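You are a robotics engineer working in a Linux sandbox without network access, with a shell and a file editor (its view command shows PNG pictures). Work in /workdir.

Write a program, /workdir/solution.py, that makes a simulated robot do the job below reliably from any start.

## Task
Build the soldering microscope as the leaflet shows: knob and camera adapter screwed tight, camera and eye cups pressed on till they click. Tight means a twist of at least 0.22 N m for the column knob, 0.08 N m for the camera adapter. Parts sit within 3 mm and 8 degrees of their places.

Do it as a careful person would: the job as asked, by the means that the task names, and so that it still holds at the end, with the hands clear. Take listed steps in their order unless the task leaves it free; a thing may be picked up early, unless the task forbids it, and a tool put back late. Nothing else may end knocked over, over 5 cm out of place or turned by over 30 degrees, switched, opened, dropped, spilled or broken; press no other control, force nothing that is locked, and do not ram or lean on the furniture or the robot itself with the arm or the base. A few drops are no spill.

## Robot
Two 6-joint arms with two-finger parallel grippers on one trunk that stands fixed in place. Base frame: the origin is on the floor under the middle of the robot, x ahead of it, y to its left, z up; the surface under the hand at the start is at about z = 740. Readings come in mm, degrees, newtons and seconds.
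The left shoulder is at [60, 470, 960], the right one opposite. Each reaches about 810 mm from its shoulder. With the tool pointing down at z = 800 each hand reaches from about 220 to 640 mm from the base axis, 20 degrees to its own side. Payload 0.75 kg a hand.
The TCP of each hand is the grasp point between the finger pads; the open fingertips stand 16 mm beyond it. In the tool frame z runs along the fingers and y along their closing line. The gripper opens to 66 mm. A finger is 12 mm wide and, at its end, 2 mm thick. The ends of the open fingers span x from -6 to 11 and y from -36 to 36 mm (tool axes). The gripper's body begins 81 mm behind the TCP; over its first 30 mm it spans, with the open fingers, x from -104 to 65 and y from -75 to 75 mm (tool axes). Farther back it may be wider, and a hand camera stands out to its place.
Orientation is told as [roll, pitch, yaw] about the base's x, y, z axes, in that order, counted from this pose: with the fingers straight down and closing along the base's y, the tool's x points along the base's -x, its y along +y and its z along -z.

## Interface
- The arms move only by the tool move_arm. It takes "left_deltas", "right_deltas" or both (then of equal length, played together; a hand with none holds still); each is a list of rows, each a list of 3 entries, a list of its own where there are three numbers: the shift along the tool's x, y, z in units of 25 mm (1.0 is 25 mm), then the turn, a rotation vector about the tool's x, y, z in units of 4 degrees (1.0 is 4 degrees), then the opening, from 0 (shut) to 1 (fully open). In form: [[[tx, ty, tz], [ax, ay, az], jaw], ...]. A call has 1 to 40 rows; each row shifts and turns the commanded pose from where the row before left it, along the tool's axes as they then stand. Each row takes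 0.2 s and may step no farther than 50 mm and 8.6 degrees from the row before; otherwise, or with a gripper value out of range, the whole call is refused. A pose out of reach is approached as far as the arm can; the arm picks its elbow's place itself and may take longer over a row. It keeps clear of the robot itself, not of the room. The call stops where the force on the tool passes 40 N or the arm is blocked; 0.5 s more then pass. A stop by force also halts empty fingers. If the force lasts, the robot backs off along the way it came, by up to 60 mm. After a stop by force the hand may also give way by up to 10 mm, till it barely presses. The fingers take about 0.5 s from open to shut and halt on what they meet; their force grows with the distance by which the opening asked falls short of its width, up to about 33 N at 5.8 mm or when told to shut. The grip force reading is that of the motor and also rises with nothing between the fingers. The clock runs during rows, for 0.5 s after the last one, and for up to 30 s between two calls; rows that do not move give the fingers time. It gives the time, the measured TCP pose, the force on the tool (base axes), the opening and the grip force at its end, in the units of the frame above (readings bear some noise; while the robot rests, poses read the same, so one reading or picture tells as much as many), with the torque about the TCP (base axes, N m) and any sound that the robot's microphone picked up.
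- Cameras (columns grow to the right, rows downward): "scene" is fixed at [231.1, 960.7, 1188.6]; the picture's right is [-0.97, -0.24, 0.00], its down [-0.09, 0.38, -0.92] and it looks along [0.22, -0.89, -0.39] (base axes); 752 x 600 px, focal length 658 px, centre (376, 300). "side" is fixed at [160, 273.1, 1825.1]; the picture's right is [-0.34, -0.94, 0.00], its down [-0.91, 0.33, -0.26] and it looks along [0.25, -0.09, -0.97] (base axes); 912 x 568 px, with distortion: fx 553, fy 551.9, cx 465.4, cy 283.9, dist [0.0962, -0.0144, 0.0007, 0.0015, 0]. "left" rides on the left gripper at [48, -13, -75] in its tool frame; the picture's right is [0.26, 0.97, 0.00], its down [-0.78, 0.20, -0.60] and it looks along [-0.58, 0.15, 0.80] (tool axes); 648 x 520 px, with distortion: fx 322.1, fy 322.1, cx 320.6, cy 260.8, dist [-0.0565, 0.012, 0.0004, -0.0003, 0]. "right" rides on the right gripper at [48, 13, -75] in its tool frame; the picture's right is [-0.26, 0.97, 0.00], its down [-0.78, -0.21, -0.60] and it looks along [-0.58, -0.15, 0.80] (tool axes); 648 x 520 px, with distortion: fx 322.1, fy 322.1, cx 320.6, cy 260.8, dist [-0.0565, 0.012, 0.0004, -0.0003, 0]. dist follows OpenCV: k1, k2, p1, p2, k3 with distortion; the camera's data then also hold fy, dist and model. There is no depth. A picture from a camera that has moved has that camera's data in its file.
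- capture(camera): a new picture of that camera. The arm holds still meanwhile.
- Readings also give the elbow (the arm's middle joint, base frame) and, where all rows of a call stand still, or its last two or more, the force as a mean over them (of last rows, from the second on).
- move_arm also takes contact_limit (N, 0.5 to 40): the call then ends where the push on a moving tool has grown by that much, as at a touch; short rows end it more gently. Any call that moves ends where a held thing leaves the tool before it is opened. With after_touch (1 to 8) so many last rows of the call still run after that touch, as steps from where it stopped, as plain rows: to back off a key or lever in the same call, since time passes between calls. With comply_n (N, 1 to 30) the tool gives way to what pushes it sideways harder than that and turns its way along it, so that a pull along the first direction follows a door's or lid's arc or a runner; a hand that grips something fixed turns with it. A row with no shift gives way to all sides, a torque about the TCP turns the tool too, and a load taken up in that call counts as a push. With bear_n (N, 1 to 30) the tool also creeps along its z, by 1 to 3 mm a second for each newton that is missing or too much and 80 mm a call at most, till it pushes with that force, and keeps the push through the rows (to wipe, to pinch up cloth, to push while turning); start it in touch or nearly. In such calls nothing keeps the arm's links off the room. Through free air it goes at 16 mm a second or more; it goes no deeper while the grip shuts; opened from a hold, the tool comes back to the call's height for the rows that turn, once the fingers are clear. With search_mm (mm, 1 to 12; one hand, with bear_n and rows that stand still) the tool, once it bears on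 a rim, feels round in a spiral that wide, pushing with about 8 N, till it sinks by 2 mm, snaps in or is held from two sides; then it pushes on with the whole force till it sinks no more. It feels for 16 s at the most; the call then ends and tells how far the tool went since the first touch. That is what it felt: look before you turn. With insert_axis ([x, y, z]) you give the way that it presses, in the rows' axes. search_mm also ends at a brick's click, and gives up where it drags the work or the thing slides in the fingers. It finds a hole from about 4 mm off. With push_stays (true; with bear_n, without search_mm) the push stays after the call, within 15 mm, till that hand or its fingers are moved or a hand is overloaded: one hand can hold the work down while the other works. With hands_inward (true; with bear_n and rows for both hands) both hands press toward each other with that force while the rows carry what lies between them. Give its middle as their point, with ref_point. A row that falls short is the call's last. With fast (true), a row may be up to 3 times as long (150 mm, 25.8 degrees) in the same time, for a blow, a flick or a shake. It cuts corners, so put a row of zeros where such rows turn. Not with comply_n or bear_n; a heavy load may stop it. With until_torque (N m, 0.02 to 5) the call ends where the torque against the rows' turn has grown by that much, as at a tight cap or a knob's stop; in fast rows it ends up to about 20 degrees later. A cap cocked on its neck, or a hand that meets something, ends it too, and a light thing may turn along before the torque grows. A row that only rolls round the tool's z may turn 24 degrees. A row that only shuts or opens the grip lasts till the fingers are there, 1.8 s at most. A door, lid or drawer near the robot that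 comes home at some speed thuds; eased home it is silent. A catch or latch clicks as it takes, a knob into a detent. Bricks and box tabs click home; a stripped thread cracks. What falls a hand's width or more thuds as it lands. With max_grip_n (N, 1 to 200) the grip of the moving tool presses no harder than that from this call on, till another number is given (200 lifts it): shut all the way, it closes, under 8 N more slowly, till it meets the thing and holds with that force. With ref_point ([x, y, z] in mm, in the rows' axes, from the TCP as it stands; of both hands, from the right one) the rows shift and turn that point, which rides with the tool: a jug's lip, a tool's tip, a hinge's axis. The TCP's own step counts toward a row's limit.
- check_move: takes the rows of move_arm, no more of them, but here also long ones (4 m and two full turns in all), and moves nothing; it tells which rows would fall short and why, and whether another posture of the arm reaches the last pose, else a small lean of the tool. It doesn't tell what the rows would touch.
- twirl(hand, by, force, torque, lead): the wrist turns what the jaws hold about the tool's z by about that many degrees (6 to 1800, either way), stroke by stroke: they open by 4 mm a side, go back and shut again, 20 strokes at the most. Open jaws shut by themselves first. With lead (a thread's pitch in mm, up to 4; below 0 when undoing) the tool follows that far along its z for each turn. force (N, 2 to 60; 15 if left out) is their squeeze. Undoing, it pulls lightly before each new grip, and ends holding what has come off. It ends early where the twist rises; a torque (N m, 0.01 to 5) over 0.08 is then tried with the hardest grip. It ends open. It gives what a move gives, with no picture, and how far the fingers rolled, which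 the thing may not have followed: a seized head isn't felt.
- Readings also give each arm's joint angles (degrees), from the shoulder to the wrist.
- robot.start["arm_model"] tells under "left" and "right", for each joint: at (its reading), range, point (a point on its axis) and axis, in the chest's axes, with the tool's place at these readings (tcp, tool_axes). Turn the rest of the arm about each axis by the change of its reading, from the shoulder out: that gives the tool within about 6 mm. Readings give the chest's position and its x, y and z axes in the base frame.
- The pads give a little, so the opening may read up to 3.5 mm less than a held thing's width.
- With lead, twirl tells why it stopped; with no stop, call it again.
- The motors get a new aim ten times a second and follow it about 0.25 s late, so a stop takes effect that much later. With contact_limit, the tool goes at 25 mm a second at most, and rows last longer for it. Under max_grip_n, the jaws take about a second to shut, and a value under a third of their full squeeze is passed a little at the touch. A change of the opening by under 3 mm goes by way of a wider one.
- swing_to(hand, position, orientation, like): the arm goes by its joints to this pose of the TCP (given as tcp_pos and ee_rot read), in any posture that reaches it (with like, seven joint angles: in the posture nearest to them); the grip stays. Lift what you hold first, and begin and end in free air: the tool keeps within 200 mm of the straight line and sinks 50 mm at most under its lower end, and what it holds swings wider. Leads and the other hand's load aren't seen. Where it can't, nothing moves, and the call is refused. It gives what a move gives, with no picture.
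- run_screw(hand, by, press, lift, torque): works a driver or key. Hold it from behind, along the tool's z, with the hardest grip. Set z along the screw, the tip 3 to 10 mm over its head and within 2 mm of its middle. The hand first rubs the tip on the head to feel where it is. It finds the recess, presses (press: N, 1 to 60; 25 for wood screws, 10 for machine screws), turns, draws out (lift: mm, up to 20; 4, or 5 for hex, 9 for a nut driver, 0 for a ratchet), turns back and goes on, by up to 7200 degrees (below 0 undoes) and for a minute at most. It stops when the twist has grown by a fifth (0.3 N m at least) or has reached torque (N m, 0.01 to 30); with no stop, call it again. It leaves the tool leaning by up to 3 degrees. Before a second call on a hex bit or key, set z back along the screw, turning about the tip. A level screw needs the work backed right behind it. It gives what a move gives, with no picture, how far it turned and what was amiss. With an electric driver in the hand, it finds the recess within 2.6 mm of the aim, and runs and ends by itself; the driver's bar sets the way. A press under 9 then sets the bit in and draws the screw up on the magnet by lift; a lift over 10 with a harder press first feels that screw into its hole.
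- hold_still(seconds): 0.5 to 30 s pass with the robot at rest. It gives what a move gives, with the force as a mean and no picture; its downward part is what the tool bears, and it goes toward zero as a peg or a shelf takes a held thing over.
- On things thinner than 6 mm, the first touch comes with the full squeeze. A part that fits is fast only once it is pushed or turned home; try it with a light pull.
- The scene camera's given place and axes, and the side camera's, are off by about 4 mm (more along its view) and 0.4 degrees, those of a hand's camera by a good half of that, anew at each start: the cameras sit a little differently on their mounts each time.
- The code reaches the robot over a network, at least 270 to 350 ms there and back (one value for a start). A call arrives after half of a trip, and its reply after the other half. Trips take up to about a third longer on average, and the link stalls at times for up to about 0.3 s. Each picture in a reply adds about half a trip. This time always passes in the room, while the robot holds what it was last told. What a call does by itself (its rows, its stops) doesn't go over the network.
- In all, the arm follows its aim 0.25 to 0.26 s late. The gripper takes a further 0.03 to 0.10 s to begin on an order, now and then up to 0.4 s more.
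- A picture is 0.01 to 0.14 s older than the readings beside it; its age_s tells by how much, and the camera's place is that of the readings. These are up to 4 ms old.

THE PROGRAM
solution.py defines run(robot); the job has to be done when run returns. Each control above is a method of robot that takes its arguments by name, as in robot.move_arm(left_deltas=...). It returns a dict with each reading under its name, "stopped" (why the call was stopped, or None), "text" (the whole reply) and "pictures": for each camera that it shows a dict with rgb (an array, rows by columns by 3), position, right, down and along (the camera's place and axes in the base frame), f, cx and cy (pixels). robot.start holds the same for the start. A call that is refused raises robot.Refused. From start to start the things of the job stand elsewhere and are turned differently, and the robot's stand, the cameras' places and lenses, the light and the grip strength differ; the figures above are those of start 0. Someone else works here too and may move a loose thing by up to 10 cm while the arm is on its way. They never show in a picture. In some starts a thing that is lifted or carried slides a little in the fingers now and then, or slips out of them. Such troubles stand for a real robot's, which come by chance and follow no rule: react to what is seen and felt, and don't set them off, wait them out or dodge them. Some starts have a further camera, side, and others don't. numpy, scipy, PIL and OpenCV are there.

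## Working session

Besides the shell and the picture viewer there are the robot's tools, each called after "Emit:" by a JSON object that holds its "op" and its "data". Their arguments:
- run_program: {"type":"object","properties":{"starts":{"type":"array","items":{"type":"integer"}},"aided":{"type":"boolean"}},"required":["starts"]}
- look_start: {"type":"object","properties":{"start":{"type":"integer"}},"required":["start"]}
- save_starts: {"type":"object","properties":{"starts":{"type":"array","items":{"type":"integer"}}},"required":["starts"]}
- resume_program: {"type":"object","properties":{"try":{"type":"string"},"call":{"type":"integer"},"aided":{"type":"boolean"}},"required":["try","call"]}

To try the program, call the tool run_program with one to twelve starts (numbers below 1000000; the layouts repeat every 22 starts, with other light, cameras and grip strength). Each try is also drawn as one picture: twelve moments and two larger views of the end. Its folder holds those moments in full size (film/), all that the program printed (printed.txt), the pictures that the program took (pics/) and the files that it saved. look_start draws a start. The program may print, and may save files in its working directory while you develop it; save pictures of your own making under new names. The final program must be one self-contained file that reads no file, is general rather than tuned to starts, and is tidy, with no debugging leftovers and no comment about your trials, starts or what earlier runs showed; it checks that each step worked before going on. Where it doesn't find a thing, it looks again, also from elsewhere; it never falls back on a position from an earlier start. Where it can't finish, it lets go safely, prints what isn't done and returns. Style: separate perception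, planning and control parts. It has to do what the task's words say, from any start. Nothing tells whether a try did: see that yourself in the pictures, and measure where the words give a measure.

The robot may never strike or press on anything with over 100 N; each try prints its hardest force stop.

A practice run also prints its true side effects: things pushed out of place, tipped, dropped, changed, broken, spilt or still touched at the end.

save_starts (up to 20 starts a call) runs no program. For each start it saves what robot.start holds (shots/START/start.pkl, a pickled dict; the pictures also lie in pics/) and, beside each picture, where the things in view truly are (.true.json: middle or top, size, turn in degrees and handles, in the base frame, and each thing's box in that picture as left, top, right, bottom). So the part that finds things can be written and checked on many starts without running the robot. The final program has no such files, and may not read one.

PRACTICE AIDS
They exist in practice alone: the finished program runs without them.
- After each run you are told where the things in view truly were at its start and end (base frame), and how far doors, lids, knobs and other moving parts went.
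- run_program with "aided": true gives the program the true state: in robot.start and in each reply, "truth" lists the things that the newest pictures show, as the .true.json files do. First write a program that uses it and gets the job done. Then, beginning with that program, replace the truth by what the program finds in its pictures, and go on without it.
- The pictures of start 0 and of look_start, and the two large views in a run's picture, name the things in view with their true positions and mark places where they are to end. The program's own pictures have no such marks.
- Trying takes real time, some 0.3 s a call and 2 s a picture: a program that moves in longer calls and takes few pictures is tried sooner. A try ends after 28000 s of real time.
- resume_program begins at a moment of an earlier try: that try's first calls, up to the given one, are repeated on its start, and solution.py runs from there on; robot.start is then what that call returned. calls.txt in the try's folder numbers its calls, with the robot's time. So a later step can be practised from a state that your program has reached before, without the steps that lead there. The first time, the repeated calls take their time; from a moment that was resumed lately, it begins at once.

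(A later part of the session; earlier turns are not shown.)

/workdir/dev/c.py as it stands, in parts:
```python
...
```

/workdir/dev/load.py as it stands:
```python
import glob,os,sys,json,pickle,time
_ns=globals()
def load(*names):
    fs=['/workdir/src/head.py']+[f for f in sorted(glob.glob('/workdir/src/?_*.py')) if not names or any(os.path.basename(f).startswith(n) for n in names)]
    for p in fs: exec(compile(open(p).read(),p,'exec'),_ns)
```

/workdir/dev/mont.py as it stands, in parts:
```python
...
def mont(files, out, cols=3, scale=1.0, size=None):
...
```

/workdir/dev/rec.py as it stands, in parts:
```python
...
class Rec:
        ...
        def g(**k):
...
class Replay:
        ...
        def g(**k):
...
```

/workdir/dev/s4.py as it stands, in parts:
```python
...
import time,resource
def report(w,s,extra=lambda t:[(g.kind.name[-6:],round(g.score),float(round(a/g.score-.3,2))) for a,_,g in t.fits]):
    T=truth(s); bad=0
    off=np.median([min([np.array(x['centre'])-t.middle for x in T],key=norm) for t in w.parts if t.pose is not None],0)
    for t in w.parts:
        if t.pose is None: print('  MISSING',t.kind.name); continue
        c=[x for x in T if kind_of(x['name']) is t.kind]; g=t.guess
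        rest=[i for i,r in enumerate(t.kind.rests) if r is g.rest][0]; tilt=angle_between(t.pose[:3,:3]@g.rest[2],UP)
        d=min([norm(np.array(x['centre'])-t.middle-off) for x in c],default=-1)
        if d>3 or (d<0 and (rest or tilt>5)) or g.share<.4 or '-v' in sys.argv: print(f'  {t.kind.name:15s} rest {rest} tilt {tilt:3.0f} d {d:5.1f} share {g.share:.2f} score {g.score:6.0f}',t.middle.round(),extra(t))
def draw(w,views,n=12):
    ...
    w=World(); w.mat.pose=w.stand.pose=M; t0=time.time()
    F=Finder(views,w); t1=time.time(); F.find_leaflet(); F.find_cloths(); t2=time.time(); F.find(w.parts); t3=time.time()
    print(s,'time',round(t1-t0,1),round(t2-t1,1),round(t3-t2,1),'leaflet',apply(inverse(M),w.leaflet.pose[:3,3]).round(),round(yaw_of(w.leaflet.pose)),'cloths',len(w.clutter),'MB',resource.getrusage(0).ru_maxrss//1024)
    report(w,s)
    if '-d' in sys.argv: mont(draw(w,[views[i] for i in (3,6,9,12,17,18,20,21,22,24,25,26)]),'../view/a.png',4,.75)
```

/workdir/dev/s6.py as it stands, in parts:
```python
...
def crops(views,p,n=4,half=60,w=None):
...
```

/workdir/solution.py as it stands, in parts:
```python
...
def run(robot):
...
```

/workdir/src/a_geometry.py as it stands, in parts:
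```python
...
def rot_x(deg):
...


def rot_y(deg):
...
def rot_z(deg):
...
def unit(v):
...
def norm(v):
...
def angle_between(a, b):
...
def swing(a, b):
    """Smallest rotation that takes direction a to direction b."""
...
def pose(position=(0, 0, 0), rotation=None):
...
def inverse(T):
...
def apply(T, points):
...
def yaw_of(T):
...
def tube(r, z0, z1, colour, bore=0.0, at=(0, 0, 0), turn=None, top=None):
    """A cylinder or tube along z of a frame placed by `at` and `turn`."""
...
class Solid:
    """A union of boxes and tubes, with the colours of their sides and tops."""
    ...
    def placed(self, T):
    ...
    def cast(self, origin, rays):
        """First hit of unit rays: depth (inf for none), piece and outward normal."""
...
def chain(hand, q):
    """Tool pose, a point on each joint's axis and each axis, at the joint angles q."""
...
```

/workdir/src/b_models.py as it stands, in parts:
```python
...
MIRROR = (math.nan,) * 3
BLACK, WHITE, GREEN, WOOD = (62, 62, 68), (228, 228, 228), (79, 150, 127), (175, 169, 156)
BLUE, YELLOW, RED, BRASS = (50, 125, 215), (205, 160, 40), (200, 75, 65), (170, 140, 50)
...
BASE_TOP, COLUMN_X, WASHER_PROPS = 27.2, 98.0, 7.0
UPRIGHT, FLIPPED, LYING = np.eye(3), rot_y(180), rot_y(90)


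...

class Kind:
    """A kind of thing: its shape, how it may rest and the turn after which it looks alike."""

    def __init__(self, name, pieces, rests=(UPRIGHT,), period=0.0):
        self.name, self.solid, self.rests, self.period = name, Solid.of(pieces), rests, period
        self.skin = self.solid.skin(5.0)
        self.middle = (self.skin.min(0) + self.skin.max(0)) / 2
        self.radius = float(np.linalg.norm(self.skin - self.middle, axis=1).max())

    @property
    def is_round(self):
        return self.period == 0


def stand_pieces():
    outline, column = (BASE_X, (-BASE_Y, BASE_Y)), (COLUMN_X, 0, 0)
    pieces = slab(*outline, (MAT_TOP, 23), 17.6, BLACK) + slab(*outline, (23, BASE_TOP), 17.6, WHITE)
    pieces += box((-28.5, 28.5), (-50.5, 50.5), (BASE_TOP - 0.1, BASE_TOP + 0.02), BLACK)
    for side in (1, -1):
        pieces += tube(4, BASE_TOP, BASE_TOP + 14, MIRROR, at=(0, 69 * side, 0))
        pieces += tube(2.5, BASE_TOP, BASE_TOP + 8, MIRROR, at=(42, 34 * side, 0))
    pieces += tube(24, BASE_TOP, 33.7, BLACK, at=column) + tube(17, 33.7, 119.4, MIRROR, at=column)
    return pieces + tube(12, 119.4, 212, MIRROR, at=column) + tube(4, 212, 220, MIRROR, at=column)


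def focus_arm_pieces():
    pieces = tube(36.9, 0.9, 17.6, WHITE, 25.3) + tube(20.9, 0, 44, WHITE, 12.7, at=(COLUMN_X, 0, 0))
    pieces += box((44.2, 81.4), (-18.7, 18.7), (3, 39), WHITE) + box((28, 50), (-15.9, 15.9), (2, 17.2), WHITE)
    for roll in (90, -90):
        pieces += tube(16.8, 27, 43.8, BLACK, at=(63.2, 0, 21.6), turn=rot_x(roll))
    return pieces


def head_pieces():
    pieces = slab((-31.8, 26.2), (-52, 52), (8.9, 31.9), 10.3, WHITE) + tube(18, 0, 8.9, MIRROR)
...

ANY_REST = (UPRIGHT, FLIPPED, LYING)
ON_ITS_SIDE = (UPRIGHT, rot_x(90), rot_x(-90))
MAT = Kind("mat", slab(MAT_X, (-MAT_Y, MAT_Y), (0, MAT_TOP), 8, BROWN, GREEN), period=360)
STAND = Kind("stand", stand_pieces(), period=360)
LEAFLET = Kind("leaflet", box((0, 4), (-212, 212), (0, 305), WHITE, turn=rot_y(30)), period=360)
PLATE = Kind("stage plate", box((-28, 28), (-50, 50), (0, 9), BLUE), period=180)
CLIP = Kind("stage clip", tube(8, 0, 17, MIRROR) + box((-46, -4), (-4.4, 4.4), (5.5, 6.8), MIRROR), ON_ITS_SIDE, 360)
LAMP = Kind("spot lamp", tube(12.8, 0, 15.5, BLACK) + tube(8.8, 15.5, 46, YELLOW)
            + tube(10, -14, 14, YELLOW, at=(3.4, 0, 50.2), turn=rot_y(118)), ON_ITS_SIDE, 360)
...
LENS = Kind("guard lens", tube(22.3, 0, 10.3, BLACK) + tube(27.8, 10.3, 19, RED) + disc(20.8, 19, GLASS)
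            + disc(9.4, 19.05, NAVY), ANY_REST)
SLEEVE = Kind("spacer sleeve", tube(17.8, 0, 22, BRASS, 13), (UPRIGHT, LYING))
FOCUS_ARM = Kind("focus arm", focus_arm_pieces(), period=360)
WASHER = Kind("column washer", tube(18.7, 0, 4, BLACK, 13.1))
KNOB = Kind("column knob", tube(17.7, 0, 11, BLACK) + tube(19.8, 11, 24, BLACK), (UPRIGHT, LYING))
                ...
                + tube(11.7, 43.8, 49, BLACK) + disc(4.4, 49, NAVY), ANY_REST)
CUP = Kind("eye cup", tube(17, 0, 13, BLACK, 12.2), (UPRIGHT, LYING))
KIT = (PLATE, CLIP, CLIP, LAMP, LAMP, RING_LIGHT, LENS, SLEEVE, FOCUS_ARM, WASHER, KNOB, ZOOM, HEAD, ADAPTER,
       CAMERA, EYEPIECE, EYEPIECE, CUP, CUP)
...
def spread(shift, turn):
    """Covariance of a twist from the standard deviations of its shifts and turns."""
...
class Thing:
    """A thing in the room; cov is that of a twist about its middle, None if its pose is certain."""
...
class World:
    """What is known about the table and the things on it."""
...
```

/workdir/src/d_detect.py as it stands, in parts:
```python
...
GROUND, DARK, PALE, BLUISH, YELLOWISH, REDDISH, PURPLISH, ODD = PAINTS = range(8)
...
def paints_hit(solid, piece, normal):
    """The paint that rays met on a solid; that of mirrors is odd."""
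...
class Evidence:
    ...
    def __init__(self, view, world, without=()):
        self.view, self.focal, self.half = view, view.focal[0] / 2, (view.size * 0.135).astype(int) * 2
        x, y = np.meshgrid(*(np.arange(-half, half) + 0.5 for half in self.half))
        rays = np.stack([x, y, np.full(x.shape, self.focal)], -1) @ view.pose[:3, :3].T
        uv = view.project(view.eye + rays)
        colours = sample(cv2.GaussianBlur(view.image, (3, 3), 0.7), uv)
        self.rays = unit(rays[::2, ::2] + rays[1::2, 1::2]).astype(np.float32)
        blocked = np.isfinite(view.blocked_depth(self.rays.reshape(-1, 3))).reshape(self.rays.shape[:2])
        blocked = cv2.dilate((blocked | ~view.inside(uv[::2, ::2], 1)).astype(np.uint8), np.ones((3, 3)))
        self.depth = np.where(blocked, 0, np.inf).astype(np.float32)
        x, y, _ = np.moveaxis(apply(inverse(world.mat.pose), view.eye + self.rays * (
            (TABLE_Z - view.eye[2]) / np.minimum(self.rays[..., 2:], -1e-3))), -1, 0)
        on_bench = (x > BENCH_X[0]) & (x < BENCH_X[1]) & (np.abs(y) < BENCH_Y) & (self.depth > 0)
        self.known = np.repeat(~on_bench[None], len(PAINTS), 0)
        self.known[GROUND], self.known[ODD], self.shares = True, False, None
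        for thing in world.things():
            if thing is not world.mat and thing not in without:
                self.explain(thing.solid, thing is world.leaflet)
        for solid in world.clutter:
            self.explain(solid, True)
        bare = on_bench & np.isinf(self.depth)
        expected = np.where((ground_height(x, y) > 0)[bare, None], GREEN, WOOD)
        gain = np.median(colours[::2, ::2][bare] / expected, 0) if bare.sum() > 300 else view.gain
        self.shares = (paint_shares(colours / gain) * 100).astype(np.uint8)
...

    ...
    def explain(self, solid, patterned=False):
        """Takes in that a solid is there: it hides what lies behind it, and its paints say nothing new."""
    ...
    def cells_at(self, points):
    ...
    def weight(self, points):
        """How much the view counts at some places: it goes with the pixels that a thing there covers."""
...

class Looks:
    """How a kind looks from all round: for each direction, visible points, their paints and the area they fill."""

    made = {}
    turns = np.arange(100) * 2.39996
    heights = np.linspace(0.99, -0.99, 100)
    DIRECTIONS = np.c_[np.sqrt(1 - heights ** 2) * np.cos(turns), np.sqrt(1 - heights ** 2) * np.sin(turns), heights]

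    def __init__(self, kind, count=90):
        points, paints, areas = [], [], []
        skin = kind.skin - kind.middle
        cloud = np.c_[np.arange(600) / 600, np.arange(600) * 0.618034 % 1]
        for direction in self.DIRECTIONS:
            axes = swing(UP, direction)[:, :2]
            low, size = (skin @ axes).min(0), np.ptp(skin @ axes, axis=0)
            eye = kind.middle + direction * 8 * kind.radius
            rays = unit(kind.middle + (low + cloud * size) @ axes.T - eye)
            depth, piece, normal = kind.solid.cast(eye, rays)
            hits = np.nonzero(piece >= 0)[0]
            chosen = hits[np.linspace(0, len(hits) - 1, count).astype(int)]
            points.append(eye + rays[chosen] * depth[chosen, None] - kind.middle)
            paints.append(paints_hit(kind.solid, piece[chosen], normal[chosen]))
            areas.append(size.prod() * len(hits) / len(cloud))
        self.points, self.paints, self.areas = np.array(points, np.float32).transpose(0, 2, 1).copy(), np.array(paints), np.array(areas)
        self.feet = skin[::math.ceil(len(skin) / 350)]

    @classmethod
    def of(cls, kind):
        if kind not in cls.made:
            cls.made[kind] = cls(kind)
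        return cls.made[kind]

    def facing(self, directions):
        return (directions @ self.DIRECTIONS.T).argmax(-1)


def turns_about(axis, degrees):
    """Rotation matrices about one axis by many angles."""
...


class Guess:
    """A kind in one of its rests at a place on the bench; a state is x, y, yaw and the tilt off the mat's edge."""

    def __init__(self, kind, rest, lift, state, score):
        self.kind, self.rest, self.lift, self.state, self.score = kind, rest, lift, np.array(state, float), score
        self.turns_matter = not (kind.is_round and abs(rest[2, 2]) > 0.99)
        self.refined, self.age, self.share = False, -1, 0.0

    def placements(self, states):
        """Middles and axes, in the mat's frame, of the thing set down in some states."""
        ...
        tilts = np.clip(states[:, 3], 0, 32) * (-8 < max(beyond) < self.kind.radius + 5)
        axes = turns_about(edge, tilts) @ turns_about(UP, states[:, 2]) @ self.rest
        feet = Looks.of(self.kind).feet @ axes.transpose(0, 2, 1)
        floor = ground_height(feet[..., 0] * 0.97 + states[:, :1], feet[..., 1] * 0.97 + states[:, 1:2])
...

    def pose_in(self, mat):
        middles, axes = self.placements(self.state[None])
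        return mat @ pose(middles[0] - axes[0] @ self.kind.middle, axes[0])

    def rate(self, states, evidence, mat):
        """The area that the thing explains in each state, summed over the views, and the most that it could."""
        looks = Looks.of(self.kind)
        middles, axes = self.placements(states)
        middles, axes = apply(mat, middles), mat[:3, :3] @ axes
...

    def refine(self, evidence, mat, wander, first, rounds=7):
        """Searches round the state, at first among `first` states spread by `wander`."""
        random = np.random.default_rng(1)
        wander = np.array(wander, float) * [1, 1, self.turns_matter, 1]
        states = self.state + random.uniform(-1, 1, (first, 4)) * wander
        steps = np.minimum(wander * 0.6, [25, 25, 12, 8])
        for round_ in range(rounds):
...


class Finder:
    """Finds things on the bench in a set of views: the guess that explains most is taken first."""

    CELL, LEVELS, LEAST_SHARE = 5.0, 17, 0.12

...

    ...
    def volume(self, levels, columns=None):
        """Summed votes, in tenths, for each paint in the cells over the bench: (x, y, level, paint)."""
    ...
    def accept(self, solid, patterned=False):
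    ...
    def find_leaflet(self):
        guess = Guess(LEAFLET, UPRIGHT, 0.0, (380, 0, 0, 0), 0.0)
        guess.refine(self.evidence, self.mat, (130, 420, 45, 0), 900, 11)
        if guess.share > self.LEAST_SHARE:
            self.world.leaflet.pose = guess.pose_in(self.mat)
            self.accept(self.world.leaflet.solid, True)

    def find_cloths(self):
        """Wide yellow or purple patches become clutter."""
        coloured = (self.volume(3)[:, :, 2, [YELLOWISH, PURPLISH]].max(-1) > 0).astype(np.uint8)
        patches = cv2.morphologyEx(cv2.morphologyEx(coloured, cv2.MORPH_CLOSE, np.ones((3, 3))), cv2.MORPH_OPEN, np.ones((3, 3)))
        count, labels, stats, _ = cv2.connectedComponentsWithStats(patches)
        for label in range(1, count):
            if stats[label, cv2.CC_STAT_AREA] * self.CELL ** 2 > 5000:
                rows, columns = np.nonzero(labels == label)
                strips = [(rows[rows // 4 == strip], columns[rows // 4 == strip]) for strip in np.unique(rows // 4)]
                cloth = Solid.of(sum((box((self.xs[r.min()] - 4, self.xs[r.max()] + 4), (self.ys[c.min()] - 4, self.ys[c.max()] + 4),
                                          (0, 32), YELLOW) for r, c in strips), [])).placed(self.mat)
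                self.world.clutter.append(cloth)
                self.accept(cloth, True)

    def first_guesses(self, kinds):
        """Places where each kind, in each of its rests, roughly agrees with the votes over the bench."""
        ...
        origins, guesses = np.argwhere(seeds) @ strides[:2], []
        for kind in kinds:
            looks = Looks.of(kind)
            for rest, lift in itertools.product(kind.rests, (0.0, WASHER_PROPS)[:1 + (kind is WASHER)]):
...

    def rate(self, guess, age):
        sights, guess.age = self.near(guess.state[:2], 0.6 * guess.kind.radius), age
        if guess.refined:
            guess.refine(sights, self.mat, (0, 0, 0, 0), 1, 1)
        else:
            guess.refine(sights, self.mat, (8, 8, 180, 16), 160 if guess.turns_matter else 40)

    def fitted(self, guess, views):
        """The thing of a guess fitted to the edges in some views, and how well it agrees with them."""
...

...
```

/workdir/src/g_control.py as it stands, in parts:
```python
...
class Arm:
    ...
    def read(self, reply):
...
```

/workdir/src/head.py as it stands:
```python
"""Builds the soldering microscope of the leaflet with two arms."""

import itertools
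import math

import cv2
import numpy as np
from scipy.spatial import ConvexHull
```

View /workdir/view/a.png

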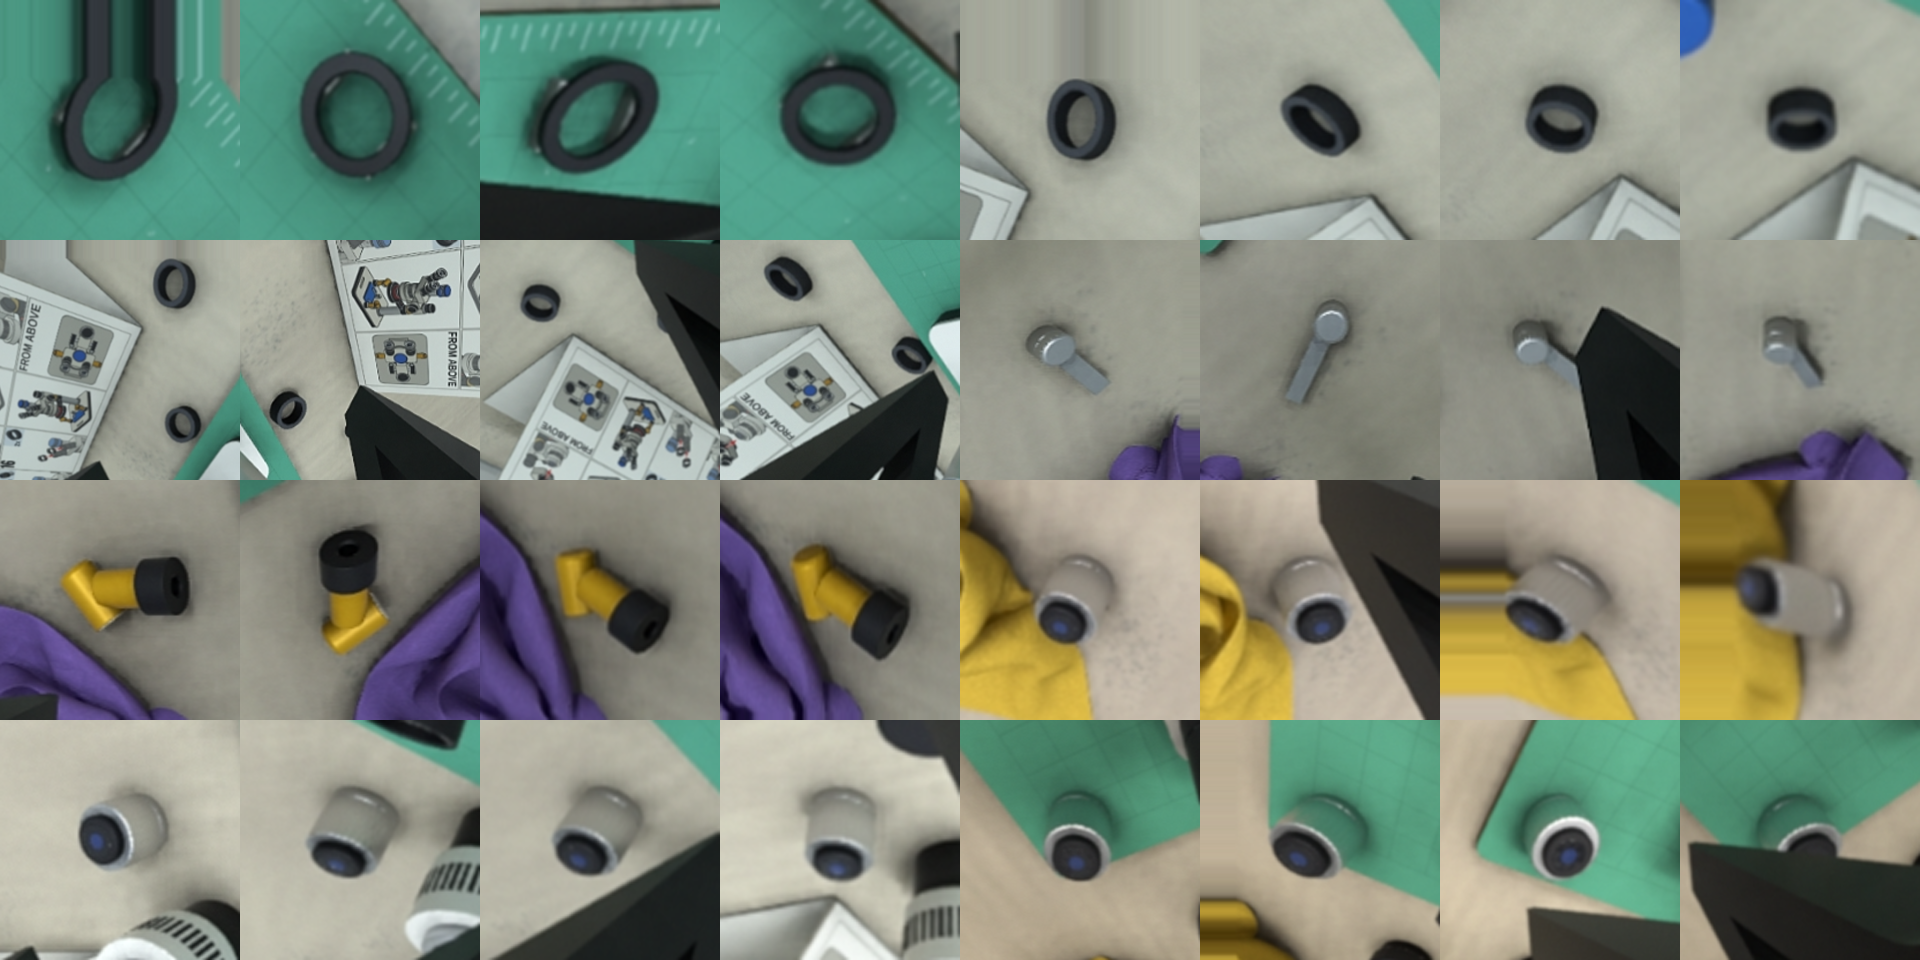

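```bash
cd /workdir; python - <<'E'
import re
p='src/b_models.py'; s=open(p).read()
a=s.index("class Kind:"); b=s.index("def stand_pieces")
s=s[:a]+'''class Kind:
    """A kind of thing: its shape, the turn after which it looks alike, and whether it fits upside down too."""

    def __init__(self, name, pieces, period=0.0, reversible=False):
        self.name, self.solid, self.period, self.reversible = name, Solid.of(pieces), period, reversible
        self.skin = self.solid.skin(5.0)
        self.middle = (self.skin.min(0) + self.skin.max(0)) / 2
        self.radius = float(np.linalg.norm(self.skin - self.middle, axis=1).max())
        a, b, c = self.solid.sizes.T
        volumes = np.where(self.solid.is_box, 4 * a * b, math.pi * (a * a - b * b)) * c
        self.centre = volumes @ self.solid.frames[:, :3, 3] / volumes.sum()

    @property
    def is_round(self):
        return self.period == 0

    @functools.cached_property
    def rests(self):
        """The rotations in which the thing rests on a level surface, the upright one first."""
        points, downs = self.skin - self.centre, [-UP]
        facets = ConvexHull(points).equations
        ring = np.array([rot_z(turn) @ rot_y(9) @ UP for turn in range(0, 360, 30)])
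        for facet in facets[np.argsort(-facets[:, 3])]:
            down = facet[:3]
            if (points @ swing(UP, down) @ ring.T).max(0).min() > -facet[3] - 0.25:
                if self.is_round:
                    down = np.array([math.hypot(*down[:2]), 0, down[2]])
                down = -np.abs(down) if self.reversible else down
                if min(angle_between(down, other) for other in downs) > 35:
                    downs.append(down)
        return [np.eye(3)] + [swing(down, -UP) for down in downs[1:]]


'''+s[b:]
s=s.replace("UPRIGHT, FLIPPED, LYING = np.eye(3), rot_y(180), rot_y(90)\n","")
s=s.replace("ANY_REST = (UPRIGHT, FLIPPED, LYING)\nON_ITS_SIDE = (UPRIGHT, rot_x(90), rot_x(-90))\n","")
s=s.replace(", ON_ITS_SIDE, 360)",", period=360)").replace(", ANY_REST)",")").replace(",\n               (UPRIGHT, LYING))",")")
s=s.replace("BRASS, 13), (UPRIGHT, LYING))","BRASS, 13), reversible=True)").replace("BLACK, 12.2), (UPRIGHT, LYING))","BLACK, 12.2), reversible=True)").replace(", (UPRIGHT, LYING))",")")
s=s.replace("BLACK, 13.1))","BLACK, 13.1), reversible=True)").replace("BLUE), period=180)","BLUE), period=180, reversible=True)")
s=s.replace('''box((0, 4), (-212, 212), (0, 305), WHITE, turn=rot_y(30)), period=360)''','''box((0, 4), (-212, 212), (0, 305), WHITE, turn=rot_y(30))
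               + box((0, 150), (-212, 212), (-2, 0), WHITE), period=360)''')
open(p,'w').write(s)
p='src/head.py'; s=open(p).read(); s=s.replace("import itertools","import functools\nimport itertools"); open(p,'w').write(s)

p='src/d_detect.py'; s=open(p).read()
a=s.index("class Looks:"); b=s.index("def turns_about")
s=s[:a]+'''class Looks:
    """How a kind at rest looks from above: for each direction, visible points, their paints and the area they fill.

    Mirrors that face the ground look like it, and are left out.
    """

    def __init__(self, kind, rest, count=90):
        self.kind, self.rest = kind, rest
        self.turns_matter = not (kind.is_round and abs(rest[2, 2]) > 0.99)
        self.directions = np.array([rot_z(137.5 * k) @ [math.sqrt(1 - z * z), 0, z] for k, z in enumerate(np.linspace(0.99, 0.2, 40))])
        centred = pose(-rest @ kind.middle, rest)
        solid, skin = kind.solid.placed(centred), apply(centred, kind.skin)
        cloud, points, paints, areas = np.c_[np.arange(600) / 600, np.arange(600) * 0.618034 % 1], [], [], []
        for direction in self.directions:
            axes, eye = swing(UP, direction)[:, :2], direction * 8 * kind.radius
            low, size = (skin @ axes).min(0), np.ptp(skin @ axes, axis=0)
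            rays = unit((low + cloud * size) @ axes.T - eye)
            depth, piece, normal = solid.cast(eye, rays)
            paint, reflected = paints_hit(solid, piece, normal), 2 * (normal @ direction) * normal[:, 2] - direction[2]
            hits = np.nonzero((piece >= 0) & ((paint != ODD) | (reflected > -0.1)))[0]
            chosen = hits[np.linspace(0, len(hits) - 1, count).astype(int)]
            points.append((eye + rays[chosen] * depth[chosen, None]).T)
            paints.append(paint[chosen])
            areas.append(size.prod() * len(hits) / len(cloud))
        self.points, self.paints, self.areas = np.array(points, np.float32), np.array(paints), np.array(areas)
        self.feet = skin[np.argsort(skin[:, 2])[:len(skin) // 2:math.ceil(len(skin) / 500)]]

    def facing(self, directions):
        return (directions @ self.directions.T).argmax(-1)


@functools.cache
def looks_of(kind):
    return [Looks(kind, rest) for rest in kind.rests]


'''+s[b:]
s=s.replace('''    def __init__(self, kind, rest, lift, state, score):
        self.kind, self.rest, self.lift, self.state, self.score = kind, rest, lift, np.array(state, float), score
        self.turns_matter = not (kind.is_round and abs(rest[2, 2]) > 0.99)
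        self.refined, self.age, self.share = False, -1, 0.0
''','''    def __init__(self, looks, state, score=0.0, lift=0.0):
        self.looks, self.kind, self.state, self.score, self.lift = looks, looks.kind, np.array(state, float), score, lift
        self.refined, self.age, self.share = False, -1, 0.0
        self.fitted, self.support = None, 1.0

    @property
    def worth(self):
        return self.score * min(max(self.support - 0.3, 0.0) / 0.6, 1.0)
''')
s=s.replace("turns_about(UP, states[:, 2]) @ self.rest\n        feet = Looks.of(self.kind).feet @","turns_about(UP, states[:, 2])\n        feet = self.looks.feet @")
s=s.replace("return mat @ pose(middles[0] - axes[0] @ self.kind.middle, axes[0])","return mat @ pose(middles[0], axes[0] @ self.looks.rest) @ pose(-self.kind.middle)")
s=s.replace("        looks = Looks.of(self.kind)\n        middles, axes = self.placements(states)","        looks, (middles, axes) = self.looks, self.placements(states)")
s=s.replace("self.turns_matter, 1]","self.looks.turns_matter, 1]").replace("guess.turns_matter","guess.looks.turns_matter")
s=s.replace("Guess(LEAFLET, UPRIGHT, 0.0, (380, 0, 0, 0), 0.0)","Guess(Looks(LEAFLET, np.eye(3), 400), (380, 0, 0, 0))").replace("(130, 420, 45, 0), 900, 11)","(130, 420, 45, 0), 200, 11)")
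s=s.replace("""        guess.refine(self.evidence, self.mat, (130""","""        sights = self.evidence[::2]
        guess.refine(sights, self.mat, (130""")
s=s.replace("""            self.world.leaflet.pose = guess.pose_in(self.mat)
            self.accept(self.world.leaflet.solid, True)""","""            leaflet = Thing(LEAFLET, guess.pose_in(self.mat), spread((6, 6, 1), (0.3, 0.3, 2)))
            Fit([sight.view for sight in sights], [leaflet], self.world).run(rough=False)
            self.world.leaflet.pose = leaflet.pose
            self.accept(leaflet.solid, True)""")
a=s.index("    def find_cloths(self):"); b=s.index("    def first_guesses")
s=s[:a]+'''    def find_cloths(self):
        """Wide yellow or purple patches become clutter."""
        votes = self.volume(3)[:, :, 2]
        for paint in (YELLOWISH, PURPLISH):
            patches = cv2.morphologyEx((votes[..., paint] > 0).astype(np.uint8), cv2.MORPH_CLOSE, np.ones((3, 3)))
            count, labels, stats, _ = cv2.connectedComponentsWithStats(cv2.morphologyEx(patches, cv2.MORPH_OPEN, np.ones((3, 3))))
            for label in range(1, count):
                if stats[label, cv2.CC_STAT_AREA] * self.CELL ** 2 > 5000:
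                    rows, columns = np.nonzero(labels == label)
                    strips = [(self.xs[rows[rows // 3 == k]], self.ys[columns[rows // 3 == k]]) for k in np.unique(rows // 3)]
                    boxes = [box((x.min() - 3, x.max() + 3), (y.min() - 3, y.max() + 3), (0, 25), YELLOW) for x, y in strips]
                    self.world.clutter.append(Solid.of(sum(boxes, [])).placed(self.mat))
                    self.accept(self.world.clutter[-1], True)

'''+s[b:]
a=s.index("        for kind in kinds:\n            looks = Looks.of(kind)"); b=s.index("    def rate(self, guess, age):")
s=s[:a]+'''        for looks in itertools.chain(*map(looks_of, kinds)):
            facing = looks.facing(np.array([(0, 0, 1), (0.6, 0, 0.8), (-0.3, 0.52, 0.8), (-0.3, -0.52, 0.8)]))
            points, paints = np.hstack(looks.points[facing, :, ::6]).T, looks.paints[facing, ::6].ravel()
            for lift in (0.0, WASHER_PROPS)[:1 + (looks.kind is WASHER)]:
                scores = np.full(x.shape, -1e9, np.float32)
                for yaw in range(0, 360 if looks.turns_matter else 1, 20):
                    cells = np.rint((points @ rot_z(yaw).T + (lift - looks.feet[0, 2]) * UP) / self.CELL - UP / 2).astype(int)
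                    cells[:, 2] = np.clip(cells[:, 2], 0, self.LEVELS - 1)
                    found = votes.take((cells @ strides[:3] + paints)[:, None] + origins, mode="clip")
                    scores[seeds] = np.maximum(scores[seeds], found.sum(0, dtype=np.int16) / (10 * len(found)))
                peaks = (scores > 0.0) & (scores >= cv2.dilate(scores, np.ones((7, 7))))
                guesses += [Guess(looks, (x[i, j], y[i, j], 0, 6), (1.5 * scores[i, j] + 0.5) * looks.areas[facing].mean(), lift)
                            for i, j in np.argwhere(peaks)]
        return guesses

'''+s[b:]
a=s.index("    def fitted(self, guess, views):")
s=s[:a]+'''    def fit(self, guess):
        """Fits a guess to the edges in the views that show it best."""
        thing = Thing(guess.kind, guess.pose_in(self.mat), spread((2, 2, 1), (3, 3, 5)))
        points = apply(thing.pose, thing.kind.skin[::7])
        sights = sorted(self.evidence, key=lambda sight: -(sight.cells_at(points) >= 0).mean() ** 2 * sight.weight(points[0]))
        guess.support = Fit([sight.view for sight in sights[:4]], [thing], self.world).run(rough=False).support[thing]
        guess.fitted = thing.pose

    def find(self, things):
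        """Gives a pose to as many of the things as can be found; returns for each of those its guess."""
        missing, found = list(things), {}
        guesses = self.first_guesses(dict.fromkeys(thing.kind for thing in things))
        while guesses and missing:
            best = max(guesses, key=lambda guess: guess.worth)
            if best.age < len(found):
                self.rate(best, len(found))
            elif best.fitted is None:
                self.fit(best)
            else:
                thing = next(thing for thing in missing if thing.kind is best.kind)
                thing.pose, found[thing] = best.fitted, best
                missing.remove(thing)
                self.accept(thing.solid)
                kinds, covered = {thing.kind for thing in missing}, apply(inverse(self.mat) @ thing.pose, thing.kind.skin)
                guesses = [g for g in guesses if g.kind in kinds and norm(g.state[:2] - best.state[:2]) > 12
                           and np.abs(covered[:, :2] - g.state[:2]).sum(1).min() > 7]
            if best in guesses and (best.share < self.LEAST_SHARE or best.support < self.LEAST_SUPPORT):
                guesses.remove(best)
        return found
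'''
s=s.replace("CELL, LEVELS, LEAST_SHARE = 5.0, 17, 0.12","CELL, LEVELS, LEAST_SHARE, LEAST_SUPPORT = 5.0, 17, 0.15, 0.5")
open(p,'w').write(s)
p='dev/s4.py'; s=open(p).read()
s=s.replace("extra=lambda t:[(g.kind.name[-6:],round(g.score),float(round(a/g.score-.3,2))) for a,_,g in t.fits]","found")
s=s.replace("g=t.guess","g=found[t]").replace("r is g.rest","r is g.looks.rest").replace("g.rest[2]","g.looks.rest[2]").replace("extra(t))","f'sup {g.support:.2f}')").replace("F.find(w.parts)","found=F.find(w.parts)").replace("report(w,s)\n","report(w,s,found)\n").replace("g.share<.4","g.share<.4 or g.support<.7")
open(p,'w').write(s)
E
cd dev; python -c "
from c import *
for k in dict.fromkeys(KIT): print(k.name,k.centre.round(1),[(-r[2]).round(2).tolist() for r in k.rests[1:]])"; (python s4.py 1 3 8 11 > /tmp/o1 &  python s4.py 16 20 21 12 -d > /tmp/o2; wait); cat /tmp/o1 /tmp/o2 | cut -c1-190
```

```text
stage plate [0.  0.  4.5] [[-1.0, -0.0, -0.0], [-0.0, -1.0, -0.0]]
stage clip [-3.1  0.   8.2] [[-0.08, -1.0, 0.0], [-0.08, 1.0, 0.0], [0.0, 0.0, 1.0], [0.53, 0.85, -0.0], [0.53, -0.85, -0.0], [0.95, -0.31, -0.0], [0.95, 0.31, -0.0]]
spot lamp [ 1.2  0.  30.2] [[0.04, -1.0, 0.08], [0.04, 1.0, 0.08], [-0.56, 0.83, -0.02], [-0.56, -0.83, -0.02], [-0.99, -0.13, -0.02], [0.99, 0.09, -0.14], [0.82, -0.55, -0.15]]
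ring light [29.3  0.   8.8] [[-0.07, -0.0, 1.0], [0.23, 0.97, 0.0], [0.23, -0.97, -0.0]]
guard lens [ 0.   0.  10.6] [[0.0, 0.0, 1.0], [1.0, -0.0, -0.0]]
spacer sleeve [ 0.  0. 11.] [[-1.0, -0.0, -0.0]]
focus arm [55.1  0.  17.9] [[-0.15, -0.0, 0.99], [-0.0, 1.0, -0.0], [-0.0, -1.0, -0.0], [0.62, 0.78, -0.09], [0.62, -0.78, -0.09]]
column washer [0. 0. 2.] [[-1.0, -0.0, -0.0]]
column knob [ 0.   0.  12.7] [[0.0, 0.0, 1.0], [0.99, -0.0, -0.14]]
zoom body [ 0.   0.  39.9] [[1.0, -0.0, -0.0], [0.0, 0.0, 1.0]]
prism head [-4.2  0.  21.5] [[0.56, -0.0, 0.83], [-0.94, -0.0, -0.35], [1.0, -0.0, -0.0], [-0.5, -0.0, 0.87], [-0.0, 1.0, -0.0], [-0.0, -1.0, -0.0]]
camera adapter [ 0.   0.  17.7] [[1.0, -0.0, -0.0], [0.0, 0.0, 1.0]]
camera [ 0.   0.  17.8] [[0.0, 0.0, 1.0], [1.0, -0.0, -0.0], [0.82, -0.0, -0.57]]
eyepiece [ 0.   0.  26.8] [[1.0, -0.0, -0.0], [0.0, 0.0, 1.0]]
eye cup [0.  0.  6.5] [[-1.0, -0.0, -0.0]]
1 time 3.3 3.7 26.7 leaflet [255. 117.   5.] 16 cloths 2 MB 201
  stage clip      rest 3 tilt   6 d   4.4 share 0.90 score   2498 [341. 242. 748.] sup 0.84
  eye cup         rest 0 tilt  22 d  -1.0 share 0.68 score   3472 [331. -60. 753.] sup 0.93
3 time 2.8 3.6 26.4 leaflet [279.  97.   2.] 14 cloths 2 MB 290
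  stage clip      rest 4 tilt  16 d  12.1 share 0.59 score    668 [367. 222. 758.] sup 0.73
  eye cup         rest 0 tilt  27 d  -1.0 share 0.49 score   2858 [382. -70. 754.] sup 0.89
8 time 2.9 3.4 20.8 leaflet [311. 139.  -4.] -12 cloths 2 MB 292
  eyepiece        rest 1 tilt  11 d   2.2 share 0.54 score   2005 [ 486. -740.  753.] sup 0.56
11 time 2.7 3.7 25.3 leaflet [266. 133.   4.] 4 cloths 2 MB 293
  camera adapter  rest 1 tilt   6 d   4.1 share 0.55 score   2318 [ 634. -497.  756.] sup 0.55
  eyepiece        rest 0 tilt   3 d   0.7 share 0.50 score   4747 [ 399. -292.  773.] sup 0.65
16 time 3.4 3.5 29.9 leaflet [284. 134.   6.] -14 cloths 2 MB 202
  guard lens      rest 0 tilt   0 d   0.9 share 0.39 score   9544 [ 556. -193.  759.] sup 0.94
  spacer sleeve   rest 0 tilt   1 d   0.5 share 0.66 score   2801 [ 363. -175.  751.] sup 0.67
  camera          rest 2 tilt   2 d  -1.0 share 0.76 score   3770 [ 472. -401.  761.] sup 0.73
20 time 2.9 2.8 18.6 leaflet [293.  80.   5.] 0 cloths 2 MB 289
  MISSING camera adapter
  camera          rest 2 tilt   2 d  -1.0 share 0.74 score   4828 [ 344. -396.  761.] sup 0.74
  eyepiece        rest 0 tilt   0 d   0.8 share 0.23 score   1213 [ 317. -152.  764.] sup 0.82
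21 time 2.9 3.8 21.0 leaflet [266.  87.   5.] 1 cloths 2 MB 295
  camera          rest 0 tilt   2 d  -1.0 share 0.58 score   6953 [ 361. -248.  756.] sup 0.69
  eye cup         rest 0 tilt  26 d  -1.0 share 0.92 score   3171 [ 407. -520.  754.] sup 0.93
12 time 2.8 3.9 18.1 leaflet [276. 113.   5.] -3 cloths 2 MB 295
  camera adapter  rest 1 tilt   1 d   4.2 share 0.89 score   3543 [ 446. -451.  752.] sup 0.73
```

```bash
cd /workdir/dev; cat > s7.py <<'E'
from c import *
from s4 import draw
ims=[]
for s in (8,16,12):
    M,views,fv,cal=pickle.load(open(f'../runs/012_start{s}/views.pkl','rb'))
    w=World(); w.mat.pose=w.stand.pose=M
    F=Finder(views,w); F.find_leaflet(); print(apply(inverse(M),w.leaflet.pose[:3,3]),yaw_of(w.leaflet.pose))
    ims+=draw(w,[fv[0],views[4],views[10],views[18]])
mont(ims,'../view/a.png',4,size=(480,390))
E
python s7.py
```

```text
[310.58 139.47  -3.88] -11.570823744787956
[284.25 133.52   5.53] -13.99515093692236
[276.06 112.92   5.1 ] -3.4474154037048024
```

View /workdir/view/a.png

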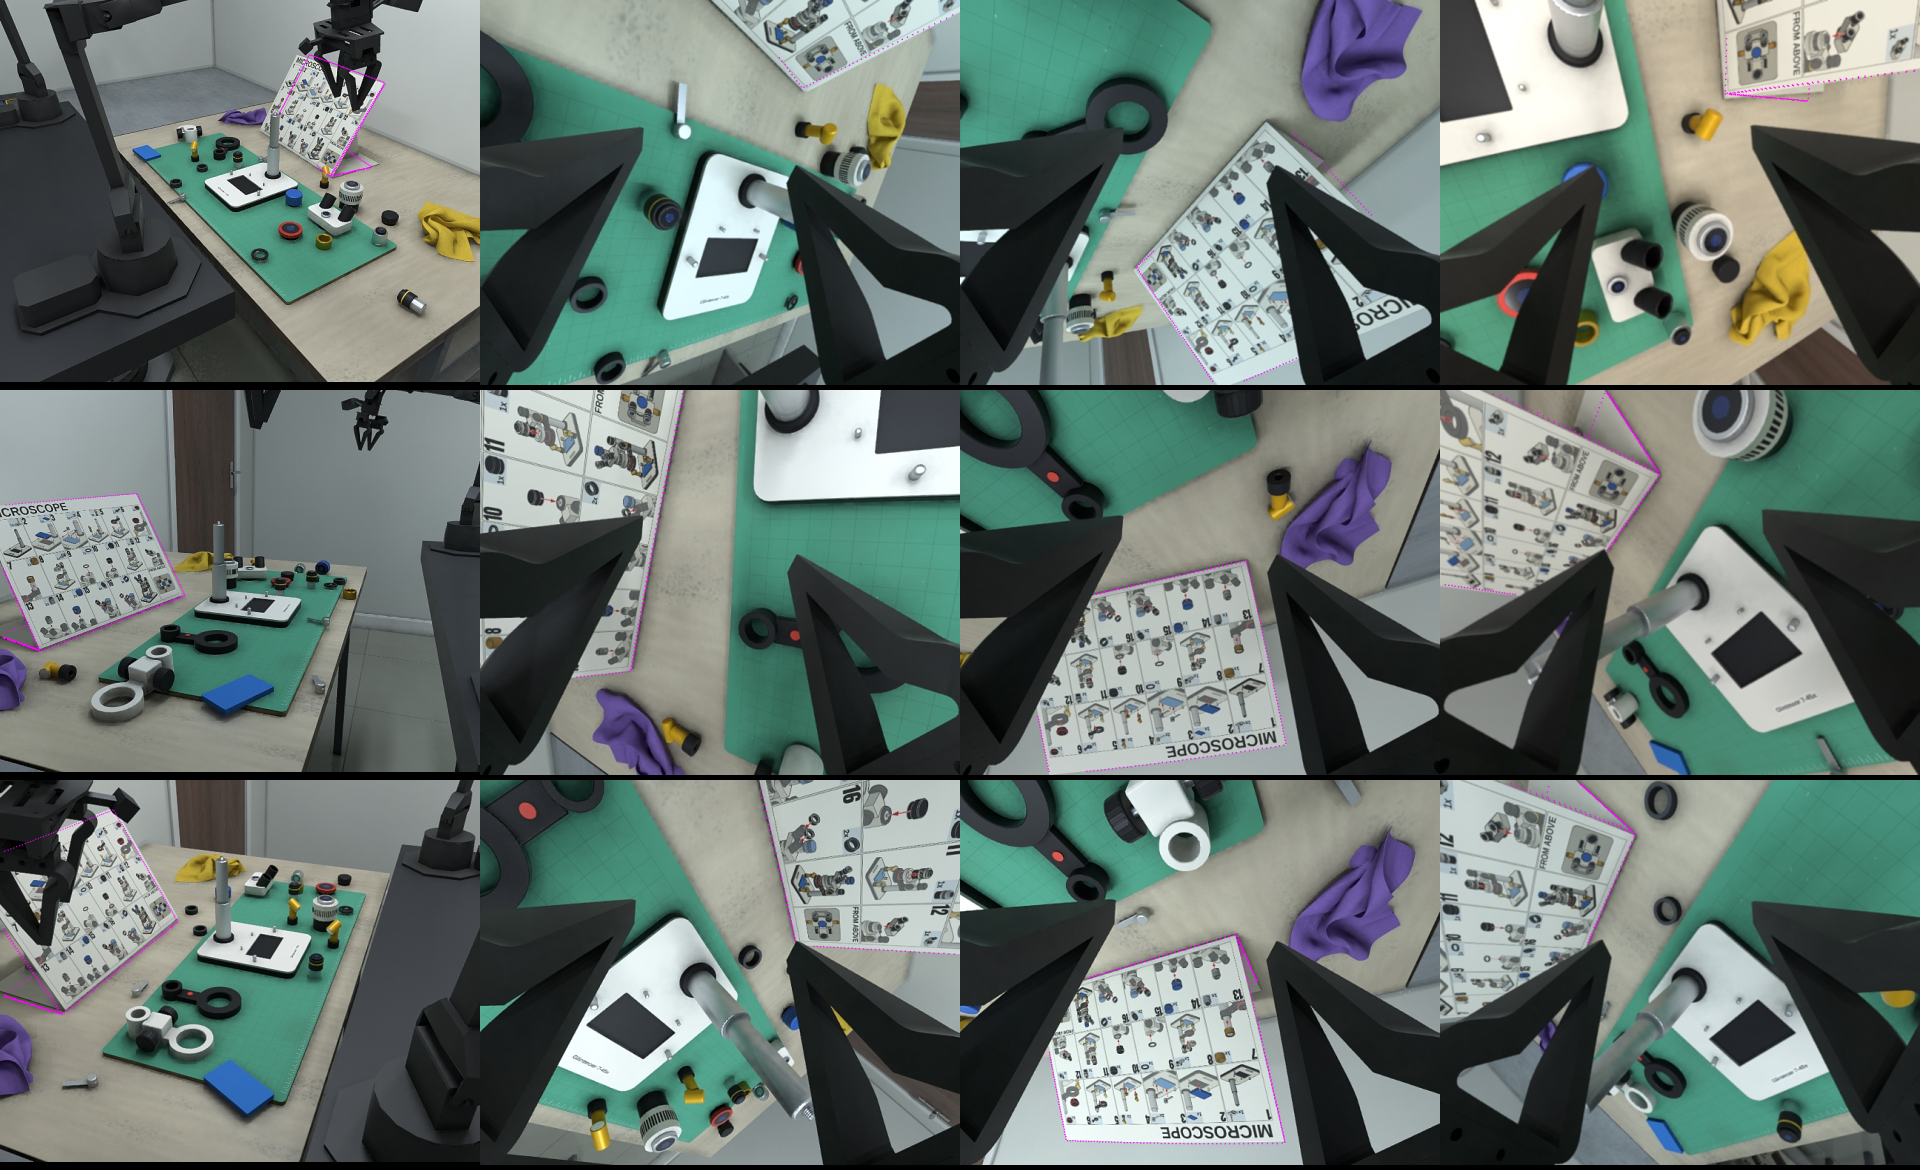

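```bash
cd /workdir; python - <<'E'
p='src/b_models.py'; s=open(p).read()
s=s.replace("box((0, 150), (-212, 212), (-2, 0), WHITE)","box((0, 180), (-212, 212), (-4, -1), WHITE)")
s=s.replace("points, downs = self.skin - self.centre, [-UP]","points, downs = self.solid.skin(2.0) - self.centre, [-UP]")
s=s.replace(".max(0).min() > -facet[3] - 0.25:",".max(0).min() > -facet[3] + (-0.1 if self.is_round else 0.2):")
s=s.replace("""        facets = ConvexHull(points).equations
""","""        hull = ConvexHull(points)
        points, facets = points[hull.vertices], hull.equations
""")
s=s.replace("tube(8, 0, 17, MIRROR) +","tube(8, 0, 10, MIRROR, 3) + tube(8, 10, 17, MIRROR) +")
s=s.replace("tube(12.8, 0, 15.5, BLACK)","tube(12.8, 0, 15.5, BLACK, 4.6)")
open(p,'w').write(s)
p='src/d_detect.py'; s=open(p).read()
s=s.replace("""        guess.refine(sights, self.mat, (130, 420, 45, 0), 200, 11)
""","""        for wander in ((130, 420, 45, 0), (50, 60, 40, 0), (25, 25, 12, 0)):
            guess.refine(sights, self.mat, wander, 120, 5)
""")
s=s.replace("        states = self.state + random.uniform(-1, 1, (first, 4)) * wander\n","        states = np.r_[self.state[None], self.state + random.uniform(-1, 1, (first, 4)) * wander]\n")
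s=s.replace("(0, 0, 0, 0), 1, 1)","(0, 0, 0, 0), 0, 1)")
s=s.replace("""                    self.world.clutter.append(Solid.of(sum(boxes, [])).placed(self.mat))
                    self.accept(self.world.clutter[-1], True)""","""                    self.world.clutter.append(Solid.of(sum(boxes, [])).placed(self.mat))
                    self.accept(self.world.clutter[-1])""")
s=s.replace("""        for solid in world.clutter:
            self.explain(solid, True)""","""        for solid in world.clutter:
            self.explain(solid)""")
s=s.replace("(0, 25), YELLOW)","(0, 20), YELLOW)").replace("Looks(LEAFLET, np.eye(3), 400)","Looks(LEAFLET, np.eye(3), 300)")
open(p,'w').write(s)
E
cd dev; python -c "
from c import *
for k in dict.fromkeys(KIT): print(k.name,[(-r[2]).round(2).tolist() for r in k.rests[1:]])"; (python s4.py 1 3 8 11 > /tmp/o1 &  python s4.py 16 20 21 12 > /tmp/o2; wait); cat /tmp/o1 /tmp/o2 | cut -c1-190; cat > s8.py <<'E'
from c import *
from s6 import crops
ims=[]
for s,p,h in((1,(341,242,753),40),(3,(371,220,747),40),(20,(682,316,747),40),(11,(637,-498,756),35),(12,(446,-450,756),35),(16,(472,-401,761),35),(20,(344,-396,761),35),(1,(531,-439,765),40)):
    M,views,fv,cal=pickle.load(open(f'../runs/012_start{s}/views.pkl','rb')); ims+=crops(views,p,4,h)
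mont(ims,'../view/a.png',8)
E
python s8.py
```

```text
stage plate [[-1.0, -0.0, -0.0]]
stage clip [[-0.08, 1.0, 0.0], [-0.08, -1.0, 0.0], [0.0, 0.0, 1.0]]
spot lamp [[0.04, 1.0, 0.08], [0.04, -1.0, 0.08], [-0.7, -0.71, -0.02], [-0.7, 0.71, -0.02], [-1.0, -0.08, -0.02], [0.99, -0.07, -0.15], [0.75, -0.64, -0.14], [0.75, 0.64, -0.14]]
ring light [[-0.07, -0.0, 1.0], [0.23, -0.97, 0.0], [0.23, 0.97, 0.0]]
guard lens [[0.0, 0.0, 1.0]]
spacer sleeve [[-1.0, -0.0, -0.0]]
focus arm [[-0.15, -0.0, 0.99], [-0.0, 1.0, -0.0], [-0.0, -1.0, -0.0], [0.66, -0.75, -0.0], [0.66, 0.75, 0.0]]
column washer [[-1.0, -0.0, -0.0]]
column knob [[0.0, 0.0, 1.0], [0.98, -0.0, -0.19]]
zoom body [[1.0, -0.0, -0.0], [0.0, 0.0, 1.0]]
prism head [[0.56, -0.0, 0.83], [1.0, -0.0, -0.0], [-0.5, -0.0, 0.87], [-0.0, 1.0, -0.0], [-0.0, -1.0, -0.0]]
camera adapter [[1.0, -0.0, -0.0], [0.0, 0.0, 1.0]]
camera [[0.0, 0.0, 1.0], [1.0, -0.0, -0.0]]
eyepiece [[1.0, -0.0, -0.01], [0.0, 0.0, 1.0]]
eye cup [[-1.0, -0.0, -0.0]]
1 time 3.8 3.8 28.4 leaflet [258. 121.   3.] 16 cloths 2 MB 201
  eye cup         rest 0 tilt  22 d  -1.0 share 0.68 score   3465 [331. -60. 753.] sup 0.93
3 time 3.2 3.7 28.9 leaflet [273.  96.   5.] 13 cloths 2 MB 288
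  column knob     rest 0 tilt   9 d   3.3 share 0.75 score   6339 [ 370. -252.  753.] sup 0.65
  camera          rest 0 tilt   1 d  -1.0 share 0.95 score  16916 [ 549. -298.  765.] sup 0.70
  eye cup         rest 0 tilt   6 d  -1.0 share 0.76 score   5682 [ 604. -384.  756.] sup 0.67
  eye cup         rest 0 tilt  27 d  -1.0 share 0.50 score   2954 [382. -70. 754.] sup 0.89
8 time 2.8 3.8 17.6 leaflet [299. 139.  -2.] -8 cloths 2 MB 293
  eyepiece        rest 1 tilt  11 d   1.6 share 0.56 score   2017 [ 486. -739.  753.] sup 0.58
11 time 2.7 3.7 25.3 leaflet [267. 134.   4.] 4 cloths 2 MB 294
  camera adapter  rest 1 tilt   5 d   4.1 share 0.64 score   2767 [ 634. -497.  756.] sup 0.58
  eyepiece        rest 0 tilt   3 d   0.8 share 0.51 score   4828 [ 399. -292.  773.] sup 0.64
16 time 3.6 4.0 33.3 leaflet [284. 134.   5.] -14 cloths 2 MB 203
  guard lens      rest 0 tilt   0 d   0.8 share 0.39 score   9519 [ 556. -193.  759.] sup 0.94
  spacer sleeve   rest 0 tilt   1 d   0.5 share 0.64 score   2742 [ 363. -175.  751.] sup 0.67
  camera          rest 2 tilt   1 d  -1.0 share 0.76 score   3758 [ 472. -401.  761.] sup 0.72
20 time 3.1 3.7 21.9 leaflet [293.  80.   5.] 0 cloths 2 MB 288
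  camera          rest 2 tilt   2 d  -1.0 share 0.81 score   4783 [ 344. -396.  761.] sup 0.73
  eyepiece        rest 0 tilt   0 d   0.7 share 0.26 score   1341 [ 317. -152.  765.] sup 0.80
21 time 2.4 3.8 20.9 leaflet [266.  87.   5.] 1 cloths 2 MB 291
  eye cup         rest 0 tilt  25 d  -1.0 share 0.90 score   3116 [ 407. -520.  754.] sup 0.93
12 time 2.8 3.9 16.9 leaflet [276. 113.   6.] -3 cloths 2 MB 294
  camera adapter  rest 1 tilt   1 d   4.3 share 0.91 score   3630 [ 446. -451.  752.] sup 0.71
  eyepiece        rest 0 tilt   4 d   1.2 share 0.68 score   5282 [278.  42. 773.] sup 0.68
```

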